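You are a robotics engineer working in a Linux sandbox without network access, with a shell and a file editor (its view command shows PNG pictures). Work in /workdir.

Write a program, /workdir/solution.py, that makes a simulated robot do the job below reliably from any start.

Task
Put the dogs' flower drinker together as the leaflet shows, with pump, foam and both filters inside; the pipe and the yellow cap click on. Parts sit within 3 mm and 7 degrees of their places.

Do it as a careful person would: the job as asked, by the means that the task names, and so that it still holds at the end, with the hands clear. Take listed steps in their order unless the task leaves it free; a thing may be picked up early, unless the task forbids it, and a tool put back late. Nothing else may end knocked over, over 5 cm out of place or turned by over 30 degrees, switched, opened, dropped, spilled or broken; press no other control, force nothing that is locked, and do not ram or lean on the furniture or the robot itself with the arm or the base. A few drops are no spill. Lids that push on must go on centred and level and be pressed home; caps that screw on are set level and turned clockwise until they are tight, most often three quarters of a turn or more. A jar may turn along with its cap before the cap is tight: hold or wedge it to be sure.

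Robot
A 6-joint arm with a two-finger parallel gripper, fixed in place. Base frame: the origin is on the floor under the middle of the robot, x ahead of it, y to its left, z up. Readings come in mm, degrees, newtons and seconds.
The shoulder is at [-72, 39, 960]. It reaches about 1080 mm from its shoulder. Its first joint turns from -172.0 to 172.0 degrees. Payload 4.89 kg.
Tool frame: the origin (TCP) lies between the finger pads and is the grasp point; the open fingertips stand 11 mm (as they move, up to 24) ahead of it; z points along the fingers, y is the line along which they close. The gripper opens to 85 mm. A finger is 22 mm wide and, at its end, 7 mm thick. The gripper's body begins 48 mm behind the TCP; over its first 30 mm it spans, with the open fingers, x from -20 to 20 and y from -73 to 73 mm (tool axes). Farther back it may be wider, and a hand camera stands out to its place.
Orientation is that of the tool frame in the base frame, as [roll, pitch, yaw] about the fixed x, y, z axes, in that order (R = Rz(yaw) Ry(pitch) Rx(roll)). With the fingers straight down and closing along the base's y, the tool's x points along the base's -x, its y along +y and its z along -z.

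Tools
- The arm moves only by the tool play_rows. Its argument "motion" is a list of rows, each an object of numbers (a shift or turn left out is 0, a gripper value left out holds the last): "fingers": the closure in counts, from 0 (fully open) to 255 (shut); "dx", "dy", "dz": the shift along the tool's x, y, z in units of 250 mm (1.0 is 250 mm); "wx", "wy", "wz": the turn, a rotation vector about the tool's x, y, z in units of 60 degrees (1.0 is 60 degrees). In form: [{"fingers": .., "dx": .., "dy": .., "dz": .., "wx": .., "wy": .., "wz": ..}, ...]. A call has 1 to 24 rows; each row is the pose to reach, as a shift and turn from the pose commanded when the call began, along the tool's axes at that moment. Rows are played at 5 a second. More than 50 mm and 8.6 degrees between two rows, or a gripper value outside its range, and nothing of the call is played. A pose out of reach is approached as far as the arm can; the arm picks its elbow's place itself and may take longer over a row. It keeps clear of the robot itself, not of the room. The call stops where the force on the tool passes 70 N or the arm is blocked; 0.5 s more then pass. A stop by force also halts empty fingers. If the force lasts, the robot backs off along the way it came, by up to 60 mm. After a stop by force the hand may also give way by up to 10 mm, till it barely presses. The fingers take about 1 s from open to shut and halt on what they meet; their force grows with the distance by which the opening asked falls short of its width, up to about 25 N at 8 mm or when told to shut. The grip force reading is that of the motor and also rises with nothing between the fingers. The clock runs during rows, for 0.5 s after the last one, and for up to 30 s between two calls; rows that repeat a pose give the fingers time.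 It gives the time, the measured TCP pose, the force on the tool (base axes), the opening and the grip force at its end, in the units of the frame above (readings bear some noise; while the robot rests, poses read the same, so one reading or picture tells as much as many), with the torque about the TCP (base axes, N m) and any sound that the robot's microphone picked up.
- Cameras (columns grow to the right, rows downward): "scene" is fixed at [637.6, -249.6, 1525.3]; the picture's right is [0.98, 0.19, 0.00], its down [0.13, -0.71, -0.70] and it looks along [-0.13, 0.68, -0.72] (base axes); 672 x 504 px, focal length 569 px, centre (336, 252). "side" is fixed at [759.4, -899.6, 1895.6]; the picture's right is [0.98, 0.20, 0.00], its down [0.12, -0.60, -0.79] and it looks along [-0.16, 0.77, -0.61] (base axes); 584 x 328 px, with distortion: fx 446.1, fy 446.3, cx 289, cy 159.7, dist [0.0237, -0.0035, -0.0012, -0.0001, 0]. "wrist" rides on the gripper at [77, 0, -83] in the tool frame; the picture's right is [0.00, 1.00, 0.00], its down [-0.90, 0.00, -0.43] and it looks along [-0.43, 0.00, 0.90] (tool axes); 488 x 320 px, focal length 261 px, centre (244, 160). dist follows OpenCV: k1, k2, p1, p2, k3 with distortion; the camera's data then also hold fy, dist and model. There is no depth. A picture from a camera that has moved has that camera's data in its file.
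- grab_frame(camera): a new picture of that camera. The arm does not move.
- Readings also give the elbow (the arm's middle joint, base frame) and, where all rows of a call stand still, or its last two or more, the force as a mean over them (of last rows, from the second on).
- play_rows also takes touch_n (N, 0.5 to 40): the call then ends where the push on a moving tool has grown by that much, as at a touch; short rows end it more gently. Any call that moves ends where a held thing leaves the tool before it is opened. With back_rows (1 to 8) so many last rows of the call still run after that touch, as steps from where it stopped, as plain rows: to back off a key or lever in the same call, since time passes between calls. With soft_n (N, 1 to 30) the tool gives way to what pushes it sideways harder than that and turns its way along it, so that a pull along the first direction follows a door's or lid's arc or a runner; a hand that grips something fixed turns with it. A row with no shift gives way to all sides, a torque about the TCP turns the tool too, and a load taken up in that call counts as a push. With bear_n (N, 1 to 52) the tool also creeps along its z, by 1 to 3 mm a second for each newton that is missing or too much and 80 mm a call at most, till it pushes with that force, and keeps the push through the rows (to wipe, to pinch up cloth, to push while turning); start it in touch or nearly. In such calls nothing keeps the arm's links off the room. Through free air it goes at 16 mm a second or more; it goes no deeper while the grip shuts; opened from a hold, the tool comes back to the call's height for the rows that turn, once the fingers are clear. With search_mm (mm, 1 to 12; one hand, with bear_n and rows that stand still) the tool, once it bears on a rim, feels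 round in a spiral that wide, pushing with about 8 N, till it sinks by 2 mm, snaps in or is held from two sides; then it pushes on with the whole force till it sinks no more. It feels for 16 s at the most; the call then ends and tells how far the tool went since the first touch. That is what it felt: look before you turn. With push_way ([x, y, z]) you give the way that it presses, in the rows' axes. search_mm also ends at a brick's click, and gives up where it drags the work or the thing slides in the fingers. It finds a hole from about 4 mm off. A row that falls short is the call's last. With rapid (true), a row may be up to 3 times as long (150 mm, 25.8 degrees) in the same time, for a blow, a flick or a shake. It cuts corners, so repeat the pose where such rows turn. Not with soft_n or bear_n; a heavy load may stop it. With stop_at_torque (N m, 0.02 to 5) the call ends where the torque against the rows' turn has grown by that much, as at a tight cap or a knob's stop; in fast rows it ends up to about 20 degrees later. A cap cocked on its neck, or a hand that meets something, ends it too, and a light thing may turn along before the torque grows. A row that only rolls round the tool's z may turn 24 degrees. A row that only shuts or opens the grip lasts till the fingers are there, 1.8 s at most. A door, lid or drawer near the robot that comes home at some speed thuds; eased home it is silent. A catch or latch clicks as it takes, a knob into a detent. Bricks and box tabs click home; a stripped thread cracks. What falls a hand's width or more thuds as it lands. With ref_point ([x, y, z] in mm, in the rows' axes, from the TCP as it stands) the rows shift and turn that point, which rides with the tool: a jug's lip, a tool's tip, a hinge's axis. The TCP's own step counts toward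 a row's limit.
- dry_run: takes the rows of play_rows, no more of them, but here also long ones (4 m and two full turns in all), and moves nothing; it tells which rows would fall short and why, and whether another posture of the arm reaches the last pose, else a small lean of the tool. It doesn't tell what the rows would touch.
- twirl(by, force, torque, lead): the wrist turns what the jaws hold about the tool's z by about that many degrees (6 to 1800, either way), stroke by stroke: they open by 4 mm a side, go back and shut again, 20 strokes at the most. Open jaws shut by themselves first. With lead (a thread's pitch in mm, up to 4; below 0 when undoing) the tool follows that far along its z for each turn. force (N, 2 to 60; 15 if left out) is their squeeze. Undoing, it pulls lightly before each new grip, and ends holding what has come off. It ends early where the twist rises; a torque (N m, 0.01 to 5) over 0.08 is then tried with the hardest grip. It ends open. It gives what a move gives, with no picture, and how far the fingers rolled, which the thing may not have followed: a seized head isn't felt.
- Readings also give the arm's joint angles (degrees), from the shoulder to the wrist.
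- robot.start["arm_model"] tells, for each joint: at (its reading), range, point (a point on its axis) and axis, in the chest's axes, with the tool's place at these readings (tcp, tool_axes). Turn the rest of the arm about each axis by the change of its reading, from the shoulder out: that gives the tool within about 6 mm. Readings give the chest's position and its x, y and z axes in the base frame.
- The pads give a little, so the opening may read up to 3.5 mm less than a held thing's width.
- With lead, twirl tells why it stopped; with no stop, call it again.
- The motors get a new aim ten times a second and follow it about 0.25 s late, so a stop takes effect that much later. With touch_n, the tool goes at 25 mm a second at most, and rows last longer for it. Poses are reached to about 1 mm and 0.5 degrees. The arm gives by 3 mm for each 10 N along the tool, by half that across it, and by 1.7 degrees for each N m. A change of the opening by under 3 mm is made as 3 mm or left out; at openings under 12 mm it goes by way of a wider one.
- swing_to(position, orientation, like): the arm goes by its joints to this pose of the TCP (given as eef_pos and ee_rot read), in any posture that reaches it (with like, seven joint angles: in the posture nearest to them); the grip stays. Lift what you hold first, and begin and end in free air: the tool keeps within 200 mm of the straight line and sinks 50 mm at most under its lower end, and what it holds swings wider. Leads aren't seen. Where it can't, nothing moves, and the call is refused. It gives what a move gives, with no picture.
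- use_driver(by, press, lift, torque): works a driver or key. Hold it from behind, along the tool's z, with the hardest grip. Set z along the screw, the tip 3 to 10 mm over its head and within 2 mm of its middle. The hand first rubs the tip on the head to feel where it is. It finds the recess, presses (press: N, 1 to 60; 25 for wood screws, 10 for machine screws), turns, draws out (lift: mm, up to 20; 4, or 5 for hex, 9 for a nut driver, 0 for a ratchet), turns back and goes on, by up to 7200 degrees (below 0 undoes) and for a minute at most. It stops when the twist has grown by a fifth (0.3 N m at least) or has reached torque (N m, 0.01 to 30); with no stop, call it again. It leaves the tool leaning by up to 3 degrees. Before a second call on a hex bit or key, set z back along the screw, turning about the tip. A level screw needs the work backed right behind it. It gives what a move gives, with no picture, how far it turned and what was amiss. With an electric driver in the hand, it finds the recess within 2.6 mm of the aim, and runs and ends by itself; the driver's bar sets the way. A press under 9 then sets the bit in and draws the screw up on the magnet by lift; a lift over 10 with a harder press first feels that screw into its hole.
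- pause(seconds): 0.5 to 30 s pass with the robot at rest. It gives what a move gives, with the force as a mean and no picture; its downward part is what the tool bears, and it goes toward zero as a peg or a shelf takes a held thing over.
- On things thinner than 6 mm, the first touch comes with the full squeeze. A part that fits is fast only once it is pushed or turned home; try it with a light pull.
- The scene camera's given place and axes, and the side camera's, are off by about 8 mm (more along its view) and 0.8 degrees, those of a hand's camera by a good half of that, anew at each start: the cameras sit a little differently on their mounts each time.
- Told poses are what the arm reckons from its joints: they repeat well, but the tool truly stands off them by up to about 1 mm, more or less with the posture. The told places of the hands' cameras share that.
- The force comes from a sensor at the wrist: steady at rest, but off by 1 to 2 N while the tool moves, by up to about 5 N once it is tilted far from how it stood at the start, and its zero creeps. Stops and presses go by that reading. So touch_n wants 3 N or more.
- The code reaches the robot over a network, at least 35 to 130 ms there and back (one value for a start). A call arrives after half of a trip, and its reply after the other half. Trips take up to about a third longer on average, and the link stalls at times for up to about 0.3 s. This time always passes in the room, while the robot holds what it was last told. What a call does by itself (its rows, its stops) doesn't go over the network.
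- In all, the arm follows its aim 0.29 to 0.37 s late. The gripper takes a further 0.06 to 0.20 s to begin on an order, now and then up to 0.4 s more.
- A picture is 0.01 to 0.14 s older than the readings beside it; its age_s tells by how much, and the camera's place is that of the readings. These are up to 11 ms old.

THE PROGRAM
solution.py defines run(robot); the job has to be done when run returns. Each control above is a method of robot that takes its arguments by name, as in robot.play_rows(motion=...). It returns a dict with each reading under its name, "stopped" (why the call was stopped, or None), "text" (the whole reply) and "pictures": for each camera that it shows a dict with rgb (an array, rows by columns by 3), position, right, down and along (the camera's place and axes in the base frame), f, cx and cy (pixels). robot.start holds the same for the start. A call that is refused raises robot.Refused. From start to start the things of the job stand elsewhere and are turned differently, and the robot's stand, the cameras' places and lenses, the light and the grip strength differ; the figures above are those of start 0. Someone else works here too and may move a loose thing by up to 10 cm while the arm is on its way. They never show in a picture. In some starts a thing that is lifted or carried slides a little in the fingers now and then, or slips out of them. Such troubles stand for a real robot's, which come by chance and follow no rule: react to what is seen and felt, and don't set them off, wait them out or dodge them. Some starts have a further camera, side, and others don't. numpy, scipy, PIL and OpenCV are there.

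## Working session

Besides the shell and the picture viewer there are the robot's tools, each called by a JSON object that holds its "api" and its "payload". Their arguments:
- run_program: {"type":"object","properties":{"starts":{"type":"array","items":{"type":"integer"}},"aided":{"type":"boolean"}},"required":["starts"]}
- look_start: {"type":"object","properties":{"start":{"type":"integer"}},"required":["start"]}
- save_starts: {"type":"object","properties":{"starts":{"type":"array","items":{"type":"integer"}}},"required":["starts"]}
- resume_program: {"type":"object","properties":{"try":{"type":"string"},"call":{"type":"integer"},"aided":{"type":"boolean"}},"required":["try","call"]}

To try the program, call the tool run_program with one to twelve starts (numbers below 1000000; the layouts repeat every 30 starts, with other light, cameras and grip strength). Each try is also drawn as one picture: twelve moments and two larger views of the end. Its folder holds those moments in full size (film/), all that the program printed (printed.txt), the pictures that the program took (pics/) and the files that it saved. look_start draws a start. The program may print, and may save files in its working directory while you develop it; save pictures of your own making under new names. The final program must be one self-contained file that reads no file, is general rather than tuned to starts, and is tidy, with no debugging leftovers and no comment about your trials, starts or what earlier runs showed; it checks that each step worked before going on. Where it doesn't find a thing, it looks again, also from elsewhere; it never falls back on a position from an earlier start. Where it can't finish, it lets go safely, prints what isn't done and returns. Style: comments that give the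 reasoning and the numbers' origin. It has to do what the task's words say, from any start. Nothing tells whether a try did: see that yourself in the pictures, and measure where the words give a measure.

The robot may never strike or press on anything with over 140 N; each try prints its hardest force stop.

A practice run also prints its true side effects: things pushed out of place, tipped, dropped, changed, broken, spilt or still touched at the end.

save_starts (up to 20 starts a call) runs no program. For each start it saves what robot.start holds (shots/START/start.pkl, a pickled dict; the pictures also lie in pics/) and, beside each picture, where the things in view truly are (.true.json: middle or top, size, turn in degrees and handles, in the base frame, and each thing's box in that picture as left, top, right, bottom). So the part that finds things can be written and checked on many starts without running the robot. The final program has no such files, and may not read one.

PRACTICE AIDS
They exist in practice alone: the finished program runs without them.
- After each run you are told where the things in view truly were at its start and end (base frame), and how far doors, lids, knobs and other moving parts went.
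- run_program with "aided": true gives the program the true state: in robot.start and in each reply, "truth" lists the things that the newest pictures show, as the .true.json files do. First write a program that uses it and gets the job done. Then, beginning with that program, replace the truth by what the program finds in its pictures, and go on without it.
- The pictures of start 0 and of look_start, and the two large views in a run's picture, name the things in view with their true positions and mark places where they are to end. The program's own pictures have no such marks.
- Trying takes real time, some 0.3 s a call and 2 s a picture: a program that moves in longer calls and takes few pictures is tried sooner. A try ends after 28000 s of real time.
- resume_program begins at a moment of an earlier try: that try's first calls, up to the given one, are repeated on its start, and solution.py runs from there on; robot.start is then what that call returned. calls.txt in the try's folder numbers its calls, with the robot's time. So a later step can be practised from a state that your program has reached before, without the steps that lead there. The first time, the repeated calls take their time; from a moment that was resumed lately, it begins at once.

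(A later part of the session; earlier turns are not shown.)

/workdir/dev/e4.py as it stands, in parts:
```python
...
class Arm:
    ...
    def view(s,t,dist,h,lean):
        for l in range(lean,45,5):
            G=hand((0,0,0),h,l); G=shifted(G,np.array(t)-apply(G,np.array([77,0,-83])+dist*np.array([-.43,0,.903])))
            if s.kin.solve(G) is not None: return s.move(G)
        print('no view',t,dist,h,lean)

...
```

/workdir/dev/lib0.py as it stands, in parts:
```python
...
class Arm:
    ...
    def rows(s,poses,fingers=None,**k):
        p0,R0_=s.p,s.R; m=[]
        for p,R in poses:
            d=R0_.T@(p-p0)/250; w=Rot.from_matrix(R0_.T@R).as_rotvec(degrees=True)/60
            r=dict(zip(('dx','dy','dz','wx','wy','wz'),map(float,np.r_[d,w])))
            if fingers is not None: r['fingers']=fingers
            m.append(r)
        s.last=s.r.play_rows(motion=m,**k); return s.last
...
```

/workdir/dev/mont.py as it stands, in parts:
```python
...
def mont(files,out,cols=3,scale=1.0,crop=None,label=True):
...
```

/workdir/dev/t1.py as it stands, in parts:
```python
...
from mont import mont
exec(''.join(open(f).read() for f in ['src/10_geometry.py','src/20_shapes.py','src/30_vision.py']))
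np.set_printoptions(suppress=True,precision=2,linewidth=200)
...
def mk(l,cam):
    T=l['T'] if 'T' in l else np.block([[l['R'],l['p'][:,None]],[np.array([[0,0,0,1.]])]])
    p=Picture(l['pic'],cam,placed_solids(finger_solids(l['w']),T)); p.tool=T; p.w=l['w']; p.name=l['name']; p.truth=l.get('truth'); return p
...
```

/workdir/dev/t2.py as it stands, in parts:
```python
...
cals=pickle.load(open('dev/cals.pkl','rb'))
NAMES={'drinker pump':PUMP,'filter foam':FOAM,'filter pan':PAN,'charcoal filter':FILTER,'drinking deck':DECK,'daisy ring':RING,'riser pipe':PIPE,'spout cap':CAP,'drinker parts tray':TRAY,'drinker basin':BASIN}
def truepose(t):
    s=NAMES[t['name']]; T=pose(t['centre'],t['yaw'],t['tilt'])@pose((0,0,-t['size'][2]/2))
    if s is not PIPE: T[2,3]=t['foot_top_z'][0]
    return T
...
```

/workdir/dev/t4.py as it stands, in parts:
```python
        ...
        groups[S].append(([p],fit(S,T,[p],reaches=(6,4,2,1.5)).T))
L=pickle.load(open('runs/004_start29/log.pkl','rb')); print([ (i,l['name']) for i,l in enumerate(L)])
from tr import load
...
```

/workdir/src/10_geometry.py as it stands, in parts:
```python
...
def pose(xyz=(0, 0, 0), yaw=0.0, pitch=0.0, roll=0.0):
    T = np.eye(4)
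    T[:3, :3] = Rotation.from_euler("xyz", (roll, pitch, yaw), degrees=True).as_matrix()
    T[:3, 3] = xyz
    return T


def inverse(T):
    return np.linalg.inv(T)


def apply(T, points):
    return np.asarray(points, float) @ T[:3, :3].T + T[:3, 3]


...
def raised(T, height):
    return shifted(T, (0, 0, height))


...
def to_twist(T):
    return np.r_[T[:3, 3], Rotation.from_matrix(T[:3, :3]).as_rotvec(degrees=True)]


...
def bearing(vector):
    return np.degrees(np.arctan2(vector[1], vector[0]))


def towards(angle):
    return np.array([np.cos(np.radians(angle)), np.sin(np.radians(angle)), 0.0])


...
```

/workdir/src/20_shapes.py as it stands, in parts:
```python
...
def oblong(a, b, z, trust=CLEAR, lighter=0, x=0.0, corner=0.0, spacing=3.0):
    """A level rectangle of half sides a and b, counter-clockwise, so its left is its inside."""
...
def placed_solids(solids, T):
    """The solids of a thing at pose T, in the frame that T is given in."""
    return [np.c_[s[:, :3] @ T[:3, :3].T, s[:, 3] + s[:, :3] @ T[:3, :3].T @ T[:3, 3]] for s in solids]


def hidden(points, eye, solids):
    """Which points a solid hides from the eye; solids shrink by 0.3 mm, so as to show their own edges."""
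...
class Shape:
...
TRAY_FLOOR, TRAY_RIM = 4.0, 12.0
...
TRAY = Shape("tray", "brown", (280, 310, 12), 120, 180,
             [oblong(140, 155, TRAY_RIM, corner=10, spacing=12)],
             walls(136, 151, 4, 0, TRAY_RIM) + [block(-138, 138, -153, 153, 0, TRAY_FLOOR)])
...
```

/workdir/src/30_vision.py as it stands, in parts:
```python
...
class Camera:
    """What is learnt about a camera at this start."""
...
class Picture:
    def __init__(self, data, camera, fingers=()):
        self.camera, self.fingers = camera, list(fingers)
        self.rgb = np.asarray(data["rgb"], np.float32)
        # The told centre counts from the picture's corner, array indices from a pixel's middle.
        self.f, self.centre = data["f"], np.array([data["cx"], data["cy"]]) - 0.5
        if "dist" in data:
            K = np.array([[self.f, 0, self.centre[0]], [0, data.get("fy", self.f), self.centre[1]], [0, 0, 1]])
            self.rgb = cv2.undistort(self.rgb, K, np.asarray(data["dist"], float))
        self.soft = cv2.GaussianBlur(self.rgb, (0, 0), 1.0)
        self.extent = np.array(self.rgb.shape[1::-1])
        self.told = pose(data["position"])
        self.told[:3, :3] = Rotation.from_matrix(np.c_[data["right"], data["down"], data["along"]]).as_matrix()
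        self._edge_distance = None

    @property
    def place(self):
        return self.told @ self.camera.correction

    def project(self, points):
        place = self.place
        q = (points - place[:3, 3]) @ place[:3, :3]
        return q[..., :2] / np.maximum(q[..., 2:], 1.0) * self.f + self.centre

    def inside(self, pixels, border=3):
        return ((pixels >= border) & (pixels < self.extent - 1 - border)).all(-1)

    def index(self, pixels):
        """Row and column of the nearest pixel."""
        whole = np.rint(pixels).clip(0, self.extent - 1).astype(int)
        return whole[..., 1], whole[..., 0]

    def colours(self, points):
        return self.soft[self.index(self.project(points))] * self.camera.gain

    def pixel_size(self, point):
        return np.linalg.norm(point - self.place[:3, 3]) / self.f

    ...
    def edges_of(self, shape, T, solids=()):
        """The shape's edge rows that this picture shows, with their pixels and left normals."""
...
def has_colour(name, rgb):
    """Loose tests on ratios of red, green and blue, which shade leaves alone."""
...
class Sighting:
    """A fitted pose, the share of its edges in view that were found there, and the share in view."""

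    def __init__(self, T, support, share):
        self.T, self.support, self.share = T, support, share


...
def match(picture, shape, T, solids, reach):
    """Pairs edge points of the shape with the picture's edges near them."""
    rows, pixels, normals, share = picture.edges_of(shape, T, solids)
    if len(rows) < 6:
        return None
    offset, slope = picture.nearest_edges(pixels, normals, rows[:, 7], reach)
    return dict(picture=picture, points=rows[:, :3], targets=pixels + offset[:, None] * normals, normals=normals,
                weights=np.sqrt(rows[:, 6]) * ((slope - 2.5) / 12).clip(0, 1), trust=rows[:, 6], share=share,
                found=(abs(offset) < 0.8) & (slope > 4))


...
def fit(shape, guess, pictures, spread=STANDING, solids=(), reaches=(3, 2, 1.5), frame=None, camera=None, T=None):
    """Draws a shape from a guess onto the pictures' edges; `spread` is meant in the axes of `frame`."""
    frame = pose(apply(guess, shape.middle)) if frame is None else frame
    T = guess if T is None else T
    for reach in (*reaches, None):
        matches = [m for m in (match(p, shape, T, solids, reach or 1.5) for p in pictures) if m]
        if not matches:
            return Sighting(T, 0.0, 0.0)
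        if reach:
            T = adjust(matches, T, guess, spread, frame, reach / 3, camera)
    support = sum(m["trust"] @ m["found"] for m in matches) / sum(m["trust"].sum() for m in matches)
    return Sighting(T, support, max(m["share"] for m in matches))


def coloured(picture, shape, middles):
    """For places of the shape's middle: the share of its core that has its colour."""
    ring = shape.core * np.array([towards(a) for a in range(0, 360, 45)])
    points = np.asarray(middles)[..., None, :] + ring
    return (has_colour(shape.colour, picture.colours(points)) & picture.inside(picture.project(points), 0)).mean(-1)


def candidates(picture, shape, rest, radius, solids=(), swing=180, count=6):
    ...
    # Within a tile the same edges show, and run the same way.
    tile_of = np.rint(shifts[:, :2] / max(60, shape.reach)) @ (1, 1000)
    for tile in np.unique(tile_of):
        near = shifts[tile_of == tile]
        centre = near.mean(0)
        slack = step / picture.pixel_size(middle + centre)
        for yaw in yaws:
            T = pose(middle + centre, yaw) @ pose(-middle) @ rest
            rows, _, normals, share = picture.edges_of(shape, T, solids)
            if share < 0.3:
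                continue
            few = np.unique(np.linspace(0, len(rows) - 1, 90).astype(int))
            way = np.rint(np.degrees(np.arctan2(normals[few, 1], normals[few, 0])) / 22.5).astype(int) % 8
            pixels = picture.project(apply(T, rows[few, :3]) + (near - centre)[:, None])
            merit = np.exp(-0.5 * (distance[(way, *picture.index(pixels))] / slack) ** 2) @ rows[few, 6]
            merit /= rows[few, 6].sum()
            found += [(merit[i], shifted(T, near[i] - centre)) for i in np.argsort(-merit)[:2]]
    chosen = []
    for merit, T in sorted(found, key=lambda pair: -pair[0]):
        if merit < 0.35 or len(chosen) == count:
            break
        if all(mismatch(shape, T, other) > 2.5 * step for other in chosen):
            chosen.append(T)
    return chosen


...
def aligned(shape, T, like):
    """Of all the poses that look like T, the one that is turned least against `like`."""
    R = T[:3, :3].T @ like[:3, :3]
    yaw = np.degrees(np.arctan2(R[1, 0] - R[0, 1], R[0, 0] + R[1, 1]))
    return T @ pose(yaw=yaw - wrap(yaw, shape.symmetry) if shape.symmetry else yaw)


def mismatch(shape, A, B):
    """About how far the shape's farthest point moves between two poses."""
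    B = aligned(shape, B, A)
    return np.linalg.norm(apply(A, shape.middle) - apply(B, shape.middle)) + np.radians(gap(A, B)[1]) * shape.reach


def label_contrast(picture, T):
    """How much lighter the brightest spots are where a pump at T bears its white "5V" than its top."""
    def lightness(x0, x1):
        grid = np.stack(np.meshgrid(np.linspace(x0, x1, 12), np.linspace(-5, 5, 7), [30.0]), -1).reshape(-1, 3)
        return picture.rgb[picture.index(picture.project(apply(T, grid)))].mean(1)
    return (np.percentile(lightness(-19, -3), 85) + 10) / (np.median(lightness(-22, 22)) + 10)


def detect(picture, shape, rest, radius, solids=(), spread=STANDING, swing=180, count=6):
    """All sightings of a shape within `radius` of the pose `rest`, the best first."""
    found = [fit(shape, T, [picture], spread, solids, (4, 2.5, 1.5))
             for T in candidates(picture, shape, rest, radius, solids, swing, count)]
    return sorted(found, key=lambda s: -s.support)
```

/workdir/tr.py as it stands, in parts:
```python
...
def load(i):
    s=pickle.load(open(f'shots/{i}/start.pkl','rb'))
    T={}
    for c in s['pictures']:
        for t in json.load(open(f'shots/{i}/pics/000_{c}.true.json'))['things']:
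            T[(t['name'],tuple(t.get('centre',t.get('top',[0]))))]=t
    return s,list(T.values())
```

View /workdir/v/a.png

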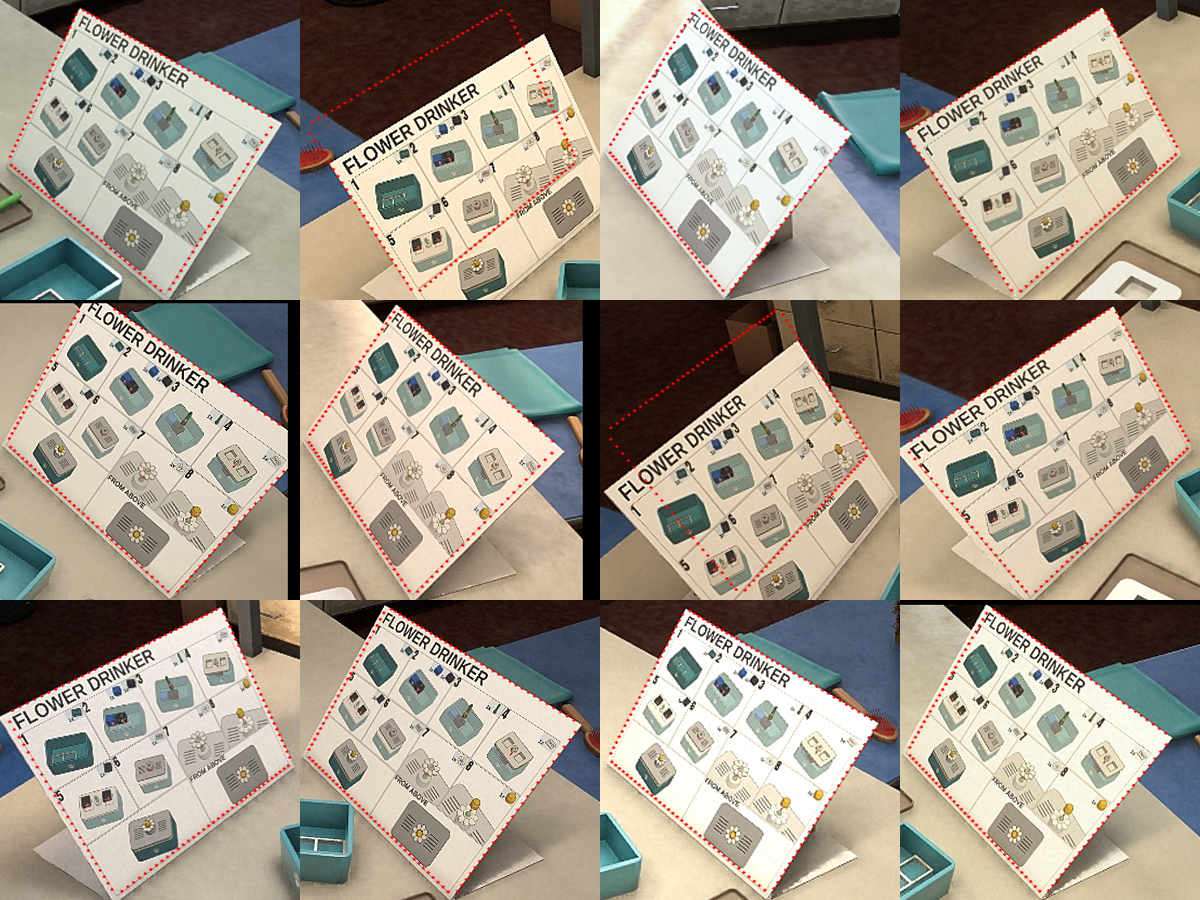

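```bash
cd /workdir; export OMP_NUM_THREADS=1; df -h /workdir | tail -1; cat > dev/t7.py <<'E'
import sys; sys.path[:0]=['dev','.']
from t2 import *
def balance(p,B):
    ring=np.array([apply(B,(x*115,y*90,0)) for x in np.linspace(-1,1,9) for y in np.linspace(-1,1,9) if max(abs(x),abs(y))==1])
    ring=ring[p.inside(p.project(ring))&~hidden(ring,p.place[:3,3],p.fingers+placed_solids(BASIN.solids,B))]
    c=np.log(p.colours(ring)+6); c=np.median(c-c[:,1:2],0)
    p.camera.gain*=np.exp(np.array([.01,0,-.13])-c)
LY=pose((0,0,10.4),0,93.2)
ims=[]
for f,(C,B) in cals.items():
    L=pickle.load(open(f,'rb')); cam=Camera(); cam.correction=C; P=[mk(l,cam) for l in L[1:]]
    balance(P[0],B); print(f[9:-8],cam.gain)
    az=bearing(B[:3,3]-[60,0,0])
    for p,sg in zip(P[6:8],(1,-1)):
        c=B[:3,3]+sg*310*towards(az+90); out=''
        for n,S in NAMES.items():
            if S is BASIN: continue
            t=time.time()
            rest=pose(c+[0,0,0 if S is TRAY else 4])@(LY if S is PIPE else np.eye(4))
            F=detect(p,S,rest,300 if S is not TRAY else 150,spread=np.array([20,20,2,.5,.5,10]))
            tr=[truepose(t) for t in p.truth if t['name']==n]
            seen=[]
            out+=' |%s(%.1fs)'%(S.name,time.time()-t)
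            for s in F:
                if s.support<.45 or any(mismatch(S,s.T,o)<3 for o in seen): continue
                seen.append(s.T); e=min([mismatch(S,s.T,T) for T in tr],default=99)
                out+=' %.2f%s'%(s.support,'*' if e<5 else '(%d)'%min(e,99))+('L%.1f'%label_contrast(p,s.T) if S is PUMP else '')
                if S is TRAY and sg==1 and e<9: ims.append(cv2.warpPerspective(p.rgb[...,::-1].astype(np.uint8),cv2.getPerspectiveTransform(p.project(apply(aligned(TRAY,s.T,pose(yaw=az-90)),[(-150,165,4),(150,165,4),(150,-165,4),(-150,-165,4)])).astype(np.float32),np.float32([(0,0),(300,0),(300,330),(0,330)])),(300,330)))
        print(out)
mont(ims,'v/a.png',4)
E
python3 dev/t7.py
```

```text
/dev/vda        252G  1.7G   80G   3% /
start0 [0.97 1.   1.02]
 |pump(6.5s) 0.99*L3.6 0.95(99)L1.1 0.78(99)L1.0 0.58(99)L1.0 |foam(0.2s) 0.99* 0.75(48) 0.71(50) |pan(4.3s) 1.00* |filter(2.6s) 0.88(99) 0.79(99) 0.79(99) 0.73(99) 0.70(99) |deck(4.5s) 0.60(99) 0.59(99) 0.58(99) 0.57(99) |daisy(1.6s) 0.71(99) 0.62(99) 0.58(99) 0.53(99) 0.50(99) |pipe(0.4s) 0.87(73) 0.76(70) 0.66(71) 0.65(71) |cap(0.1s) |tray(0.1s) 0.48(99)
 |pump(8.7s) 0.93(99)L1.0 0.92(99)L1.0 0.64(99)L1.0 0.64(99)L1.3 0.59(99)L1.5 |foam(0.1s) |pan(4.5s) 0.71(99) 0.69(99) 0.59(99) 0.52(99) |filter(3.5s) 1.00* 0.97* 0.87* |deck(4.8s) 0.99* 0.76(6) 0.56(19) 0.55(15) |daisy(1.7s) 1.00* |pipe(0.1s) |cap(0.1s) 0.86* |tray(0.0s)
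start1 [0.95 1.   1.05]
 |pump(1.9s) 0.91(59)L1.0 0.89(60)L1.6 0.71(69)L1.5 |foam(0.2s) 0.95* |pan(4.7s) 1.00* 0.77(8) |filter(0.6s) 0.80(99) 0.60(99) 0.56(99) 0.54(99) |deck(4.1s) 0.49(99) 0.48(99) 0.48(99) 0.47(99) |daisy(1.4s) 0.62(99) 0.58(99) 0.56(99) 0.55(99) 0.49(99) |pipe(0.6s) 0.72(11) 0.71(7) 0.66(12) 0.64(6) 0.45(99) |cap(0.1s) |tray(0.1s) 0.73(6) 0.67(99) 0.56(11) 0.55(10) 0.51(99)
 |pump(2.6s) 0.77(99)L1.0 0.76(99)L1.1 0.68(99)L1.0 0.68(99)L1.0 |foam(0.1s) |pan(3.9s) 0.71(99) 0.64(99) 0.53(99) 0.46(99) 0.45(99) |filter(0.9s) 1.00* 1.00* 0.67* 0.58(59) |deck(3.7s) 0.99* 0.78(8) 0.69(13) 0.56(21) 0.56(20) |daisy(1.3s) 0.99* 0.53(99) |pipe(0.1s) |cap(0.1s) 0.62* |tray(0.1s) 0.78(10) 0.70(99) 0.60(99) 0.58(16) 0.55(9) 0.52(17)
start15 [0.9  1.   1.03]
 |pump(2.9s) 0.99*L2.7 0.96(99)L1.0 0.54(10)L2.7 |foam(0.1s) 0.98* 0.59(52) |pan(4.4s) 1.00* |filter(1.0s) 0.92(99) 0.67(99) 0.65(99) 0.64(99) |deck(4.2s) 0.46(99) |daisy(1.4s) 0.67(99) 0.66(99) 0.66(99) 0.65(99) 0.62(99) |pipe(0.5s) 0.64(9) 0.63* 0.62* 0.56(99) 0.55(7) 0.46(99) |cap(0.1s) |tray(0.1s) 0.81(8) 0.79(7) 0.52(15) 0.52(12) 0.47(12)
 |pump(4.5s) 0.75(99)L1.0 0.73(99)L1.0 0.73(99)L1.0 0.73(99)L1.0 |foam(0.1s) |pan(4.6s) 0.65(99) 0.54(99) 0.53(99) 0.53(99) 0.51(99) |filter(1.8s) 1.00* 0.97* |deck(4.3s) 0.96* 0.49(20) 0.49(21) |daisy(1.5s) 1.00* 0.48(99) |pipe(0.1s) |cap(0.1s) 0.58* |tray(0.1s) 0.77(7) 0.53(10) 0.51(18) 0.46(12)
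start22 [0.96 1.   1.01]
 |pump(4.0s) 0.92*L2.8 0.88(99)L1.0 |foam(0.2s) 1.00* 0.77(51) |pan(4.7s) 1.00* |filter(1.6s) 0.80(99) 0.71(99) 0.67(99) |deck(4.9s) 0.74(99) |daisy(1.6s) 0.70(99) 0.52(99) |pipe(0.4s) 0.92(99) 0.88(99) 0.87* 0.79(8) |cap(0.1s) |tray(0.1s)
 |pump(2.8s) 0.86(99)L1.0 0.86(99)L1.0 0.82(99)L1.0 0.81(99)L1.1 |foam(0.1s) |pan(4.3s) 0.68(99) 0.56(99) 0.52(99) 0.51(99) 0.47(99) |filter(1.2s) 1.00* 0.94* 0.51(99) |deck(4.2s) 0.97* 0.49(19) 0.47(17) |daisy(1.4s) 1.00* |pipe(0.1s) |cap(0.1s) 0.78* |tray(0.1s) 0.58(32) 0.54(19) 0.52(31) 0.51(99)
start23 [0.95 1.   0.99]
 |pump(3.3s) 0.94*L2.9 0.93(99)L1.0 |foam(0.2s) 0.97* 0.62(53) 0.58(46) 0.47(47) |pan(5.8s) 1.00* 0.52(42) |filter(1.0s) 0.77(99) 0.50(99) |deck(5.3s) 0.47(99) 0.47(99) |daisy(1.9s) 0.65(99) 0.64(99) 0.57(99) 0.56(99) 0.56(99) 0.53(99) |pipe(0.3s) 0.91(6) 0.79(99) 0.73(99) 0.63(15) |cap(0.1s) |tray(0.1s)
 |pump(2.6s) 0.94(99)L1.1 0.94(99)L1.0 0.53(99)L1.0 0.53(99)L1.0 |foam(0.1s) |pan(3.5s) 0.76(99) 0.73(99) 0.69(99) 0.69(99) 0.57(99) |filter(1.0s) 0.95* 0.93* 0.71(99) 0.70(6) 0.63(99) 0.62(59) |deck(3.9s) 0.99* 0.49(24) 0.49(19) |daisy(1.4s) 0.99* |pipe(0.1s) |cap(0.1s) 0.83* |tray(0.2s) 0.95(5) 0.85(6) 0.68(10) 0.67(99) 0.55(16) 0.46(25)
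start24 [0.96 1.   1.01]
 |pump(1.6s) |foam(0.2s) 0.96* 0.71(49) 0.58(5) 0.52(54) |pan(6.4s) 1.00* |filter(0.5s) |deck(6.5s) 0.49(99) |daisy(2.1s) 0.73(99) 0.66(99) 0.61(99) 0.61(99) |pipe(0.5s) 0.89* 0.81(99) 0.76(99) 0.76(99) |cap(0.1s) |tray(0.1s) 0.61(99) 0.48(37)
 |pump(3.0s) 0.74(99)L1.0 0.73(99)L1.0 0.72(99)L1.0 0.71(99)L1.1 0.62(99)L1.1 |foam(0.1s) |pan(4.1s) 0.58(99) 0.55(99) 0.55(99) 0.54(99) 0.51(99) 0.49(99) |filter(1.1s) 1.00* 0.93* |deck(3.7s) 0.95* 0.56(20) 0.51(23) |daisy(1.4s) 1.00* 0.50(99) 0.49(33) |pipe(0.1s) |cap(0.1s) 0.88* |tray(0.2s) 0.95(9) 0.74(13) 0.70(12) 0.66(99) 0.58(12)
start28 [1.01 1.   1.  ]
 |pump(2.8s) 0.59(99)L1.0 0.56(99)L1.0 |foam(0.2s) 1.00* 0.64(7) |pan(6.6s) 1.00* |filter(0.9s) 0.71(99) 0.54(99) |deck(6.3s) |daisy(2.1s) 0.55(99) |pipe(0.4s) 0.91* 0.67(7) 0.66(11) 0.64* 0.60(6) 0.58(99) |cap(0.1s) |tray(0.1s)
 |pump(3.5s) 0.81(99)L1.0 0.81(99)L1.0 0.70(99)L1.0 0.70(99)L1.0 |foam(0.1s) |pan(4.6s) 0.62(99) 0.56(99) 0.50(99) 0.49(99) |filter(1.4s) 1.00* 0.93* |deck(4.7s) 0.94* 0.50(23) 0.47(17) |daisy(1.6s) 0.99* 0.57(99) 0.52(99) |pipe(0.1s) |cap(0.1s) 0.95* |tray(0.1s) 0.54(99) 0.50(99) 0.48(99) 0.45(99)
start8 [0.96 1.   1.  ]
 |pump(6.0s) 0.83(99)L1.1 0.82*L1.8 |foam(0.2s) 0.78* 0.64* 0.51(50) 0.45(48) |pan(4.9s) 0.99* 0.59(10) |filter(2.2s) 0.62(99) 0.53(99) 0.50(99) |deck(5.1s) |daisy(1.6s) 0.58(99) 0.57(99) 0.51(99) 0.50(99) |pipe(0.4s) 0.67* 0.66(8) 0.55(6) 0.54(11) 0.52(99) 0.46(99) |cap(0.1s) |tray(0.1s) 0.85(9) 0.75(8) 0.46(16)
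 |pump(2.8s) 0.70(99)L1.0 0.69(99)L1.0 0.65(99)L1.0 0.65(99)L1.1 |foam(0.1s) |pan(4.7s) 0.55(99) |filter(0.9s) 0.95* 0.90* 0.53(58) |deck(4.4s) 0.86* 0.49(12) |daisy(1.4s) 1.00* |pipe(0.1s) |cap(0.1s) 0.78* |tray(0.1s) 0.89(7) 0.78(9) 0.65(10) 0.61(99) 0.51(12)
```

View /workdir/v/a.png

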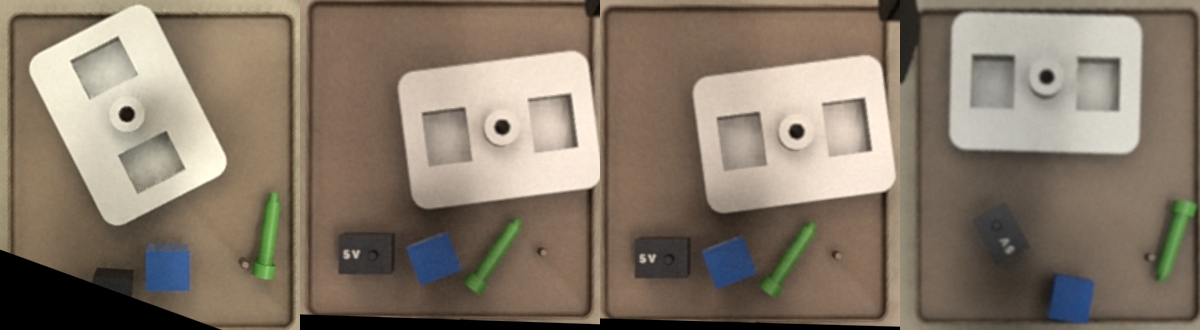

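```bash
cd /workdir; export OMP_NUM_THREADS=1; cat > dev/t8.py <<'E'
import sys; sys.path[:0]=['dev','.']
from t2 import *
ims=[]
for f,(C,B) in list(cals.items())[:6]:
    L=pickle.load(open(f,'rb')); cam=Camera(); cam.correction=C; P=[mk(l,cam) for l in L[1:]]
    for p in P[6:7]:
        im=cv2.resize(p.rgb[...,::-1],None,fx=1.5,fy=1.5,interpolation=cv2.INTER_CUBIC).clip(0,255).astype(np.uint8)
        for t in p.truth:
            if t['name']=='drinker parts tray':
                for u in p.edges_of(TRAY,truepose(t))[1]: cv2.circle(im,tuple((((u+.5)*1.5-.5)*16).astype(int)),12,(0,0,255),-1,cv2.LINE_AA,4)
        ims.append(im)
mont(ims[:4],'v/a.png',2)
L=pickle.load(open('runs/004_start29/log.pkl','rb'))
mont([l['pic']['rgb'][...,::-1].copy() for l in L[17:21]],'v/b.png',2,1.5)
E
python3 dev/t8.py
```

```text
(no output)
```

View /workdir/v/a.png

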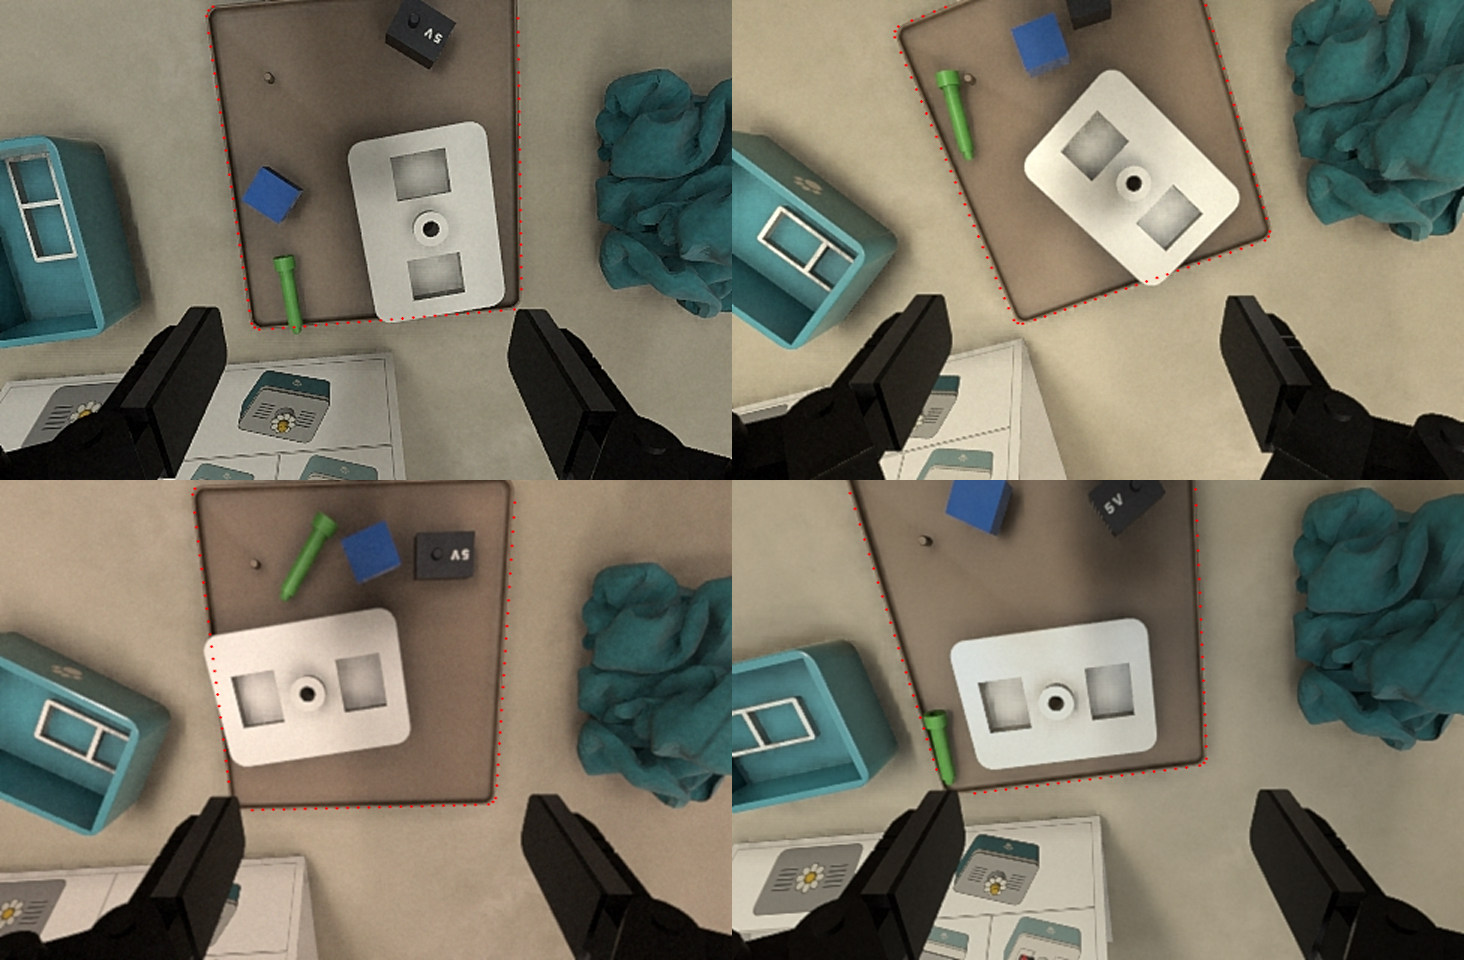

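```bash
cd /workdir; export OMP_NUM_THREADS=1; python3 - <<'E'
s=open('src/30_vision.py').read()
s=s.replace('''        self._edge_distance = None

    @property''','''        self._edge_distance, self._masks = None, {}

    @property''')
s=s.replace('''    def pixel_size(self''','''    def shows(self, colour, pixels):
        if colour not in self._masks:
            self._masks[colour] = has_colour(colour, self.soft * self.camera.gain)
        return self._masks[colour][self.index(pixels)]

    def inward(self, shape, T, pixels, normals):
        """For edge pixels, steps of a pixel and a half toward the shape's middle."""
        return 1.5 * normals * np.sign(((self.project(apply(T, shape.middle)) - pixels) * normals).sum(1))[:, None]

    def pixel_size(self''')
s=s.replace('''    """A fitted pose, the share of its edges in view that were found there, and the share in view."""

    def __init__(self, T, support, share):
        self.T, self.support, self.share = T, support, share
''','''    """A fitted pose; the shares of its edges that are in view, were found there, and have its colour."""

    def __init__(self, T, share=0.0, support=0.0, colour=0.0):
        self.T, self.share, self.support, self.colour = T, share, support, colour
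        self.merit = support * min(1.0, colour / 0.7) * min(1.0, share / 0.5)
''')
s=s.replace('''                found=(abs(offset) < 0.8) & (slope > 4))''','''                found=(abs(offset) < 0.8) & (slope > 4),
                coloured=picture.shows(shape.colour, pixels + picture.inward(shape, T, pixels, normals)))''')
s=s.replace("return Sighting(T, 0.0, 0.0)","return Sighting(T)")
s=s.replace('''    support = sum(m["trust"] @ m["found"] for m in matches) / sum(m["trust"].sum() for m in matches)
    return Sighting(T, support, max(m["share"] for m in matches))
''','''    trust, found, colour = (np.concatenate([m[key] for m in matches]) for key in ("trust", "found", "coloured"))
    return Sighting(T, max(m["share"] for m in matches), trust @ found / trust.sum(), colour.mean())
''')
s=s.replace('''    points = np.asarray(middles)[..., None, :] + ring
    return (has_colour(shape.colour, picture.colours(points)) & picture.inside(picture.project(points), 0)).mean(-1)''','''    pixels = picture.project(np.asarray(middles)[..., None, :] + ring)
    return (picture.shows(shape.colour, pixels) & picture.inside(pixels, 0)).mean(-1)''')
s=s.replace("rows, _, normals, share = picture.edges_of(shape, T, solids)","rows, here, normals, share = picture.edges_of(shape, T, solids)")
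s=s.replace('''            merit /= rows[few, 6].sum()
''','''            merit /= rows[few, 6].sum()
            merit *= picture.shows(shape.colour, pixels + picture.inward(shape, T, here[few], normals[few])).mean(1)
''')
s=s.replace("merit < 0.35","merit < 0.2").replace("key=lambda s: -s.support","key=lambda s: -s.merit")
open('src/30_vision.py','w').write(s)
s=open('src/20_shapes.py').read()
s=s.replace("[oblong(140, 155, TRAY_RIM, corner=10, spacing=12)]","[oblong(137, 152, TRAY_RIM, lighter=-1, corner=7, spacing=12)]")
open('src/20_shapes.py','w').write(s)
E
cat > dev/t9.py <<'E'
import sys; sys.path[:0]=['dev','.']
from t2 import *
from scipy.optimize import minimize
G=[]
for f,(C,B) in list(cals.items()):
    L=pickle.load(open(f,'rb')); cam=Camera(); cam.correction=C; P=[mk(l,cam) for l in L[1:]]
    for t in P[6].truth:
        if t['name']=='drinker parts tray' : G.append((P[6:],raised(truepose(t),B[2,3]-740))); break
def mkt(a,b,z): return Shape("tray", "brown", (280, 310, 12), 120, 180,[oblong(a,b,z, lighter=-1, corner=7, spacing=12)],[])
def cost(x,v=False):
    sh=mkt(*x); c=0;n=0;su=[]
    for ps,T in G:
        s=fit(sh,T,ps,np.array([20,20,.05,.01,.01,10]),reaches=(3,1.5)); su.append([s.support,s.colour,*to_twist(inverse(T)@s.T)[[0,1,5]]])
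        for p in ps:
            m=match(p,sh,s.T,(),2)
            if not m: continue
            miss=((p.project(apply(s.T,m['points']))-m['targets'])*m['normals']).sum(1)
            w=m['weights']; c+=(m['trust']*(1-(w>0.05)/(1+(miss/.6)**2))).sum(); n+=m['trust'].sum()
    if v: print(np.array(x),c/n,'\n',np.array(su))
    return c/n
x0=np.array([137,152,10.]); cost(x0,1)
r=minimize(cost,x0,method='Nelder-Mead',options=dict(maxfev=60,initial_simplex=np.vstack([x0,x0+1.5*np.eye(3)]))); cost(r.x,1)
ims=[]
for ps,T in G:
    T=fit(mkt(*r.x),T,ps,np.array([20,20,.05,.01,.01,10]),reaches=(3,1.5)).T; T=aligned(TRAY,T,pose(yaw=-45))
    for p in ps[:1]:
        im=cv2.warpPerspective(p.rgb[...,::-1].astype(np.uint8),cv2.getPerspectiveTransform(p.project(apply(T,[(70,-70,16),(110,-70,16),(110,-110,16),(70,-110,16)])).astype(np.float32),np.float32([(0,0),(200,0),(200,200),(0,200)])),(200,200),flags=cv2.INTER_CUBIC)
        for k in range(0,200,50): im[k,::4]=255; im[::4,k]=255
        ims.append(im)
mont(ims,'v/a.png',4)
E
python3 dev/t9.py
```

```text
[137. 152.  10.] 0.6267067690821054 
 [[ 0.38  0.51 -1.09 -1.14  0.12]
 [ 0.45  0.92 -0.7  -0.77 -0.15]
 [ 0.5   0.85 -0.73 -0.5  -0.13]
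 [ 0.36  0.76 -0.04 -0.55 -0.36]
 [ 0.43  0.92 -0.16 -1.22 -0.16]
 [ 0.27  0.9   0.41 -0.02 -0.12]
 [ 0.39  0.54 -0.72  0.46 -0.44]
 [ 0.5   0.84 -1.78  0.21  0.26]]
[139.02 152.8   12.54] 0.3321898484769921 
 [[ 0.81  0.59 -0.83 -0.71  0.1 ]
 [ 0.7   0.91 -0.89  0.21  0.08]
 [ 0.76  0.9   0.15  0.3  -0.08]
 [ 0.85  0.82 -0.83 -0.17 -0.05]
 [ 0.83  0.98 -0.33 -1.52 -0.08]
 [ 0.64  0.96  0.09  0.46  0.19]
 [ 0.92  0.62 -0.36 -1.29 -0.08]
 [ 0.84  0.86 -0.43  1.21  0.16]]
```

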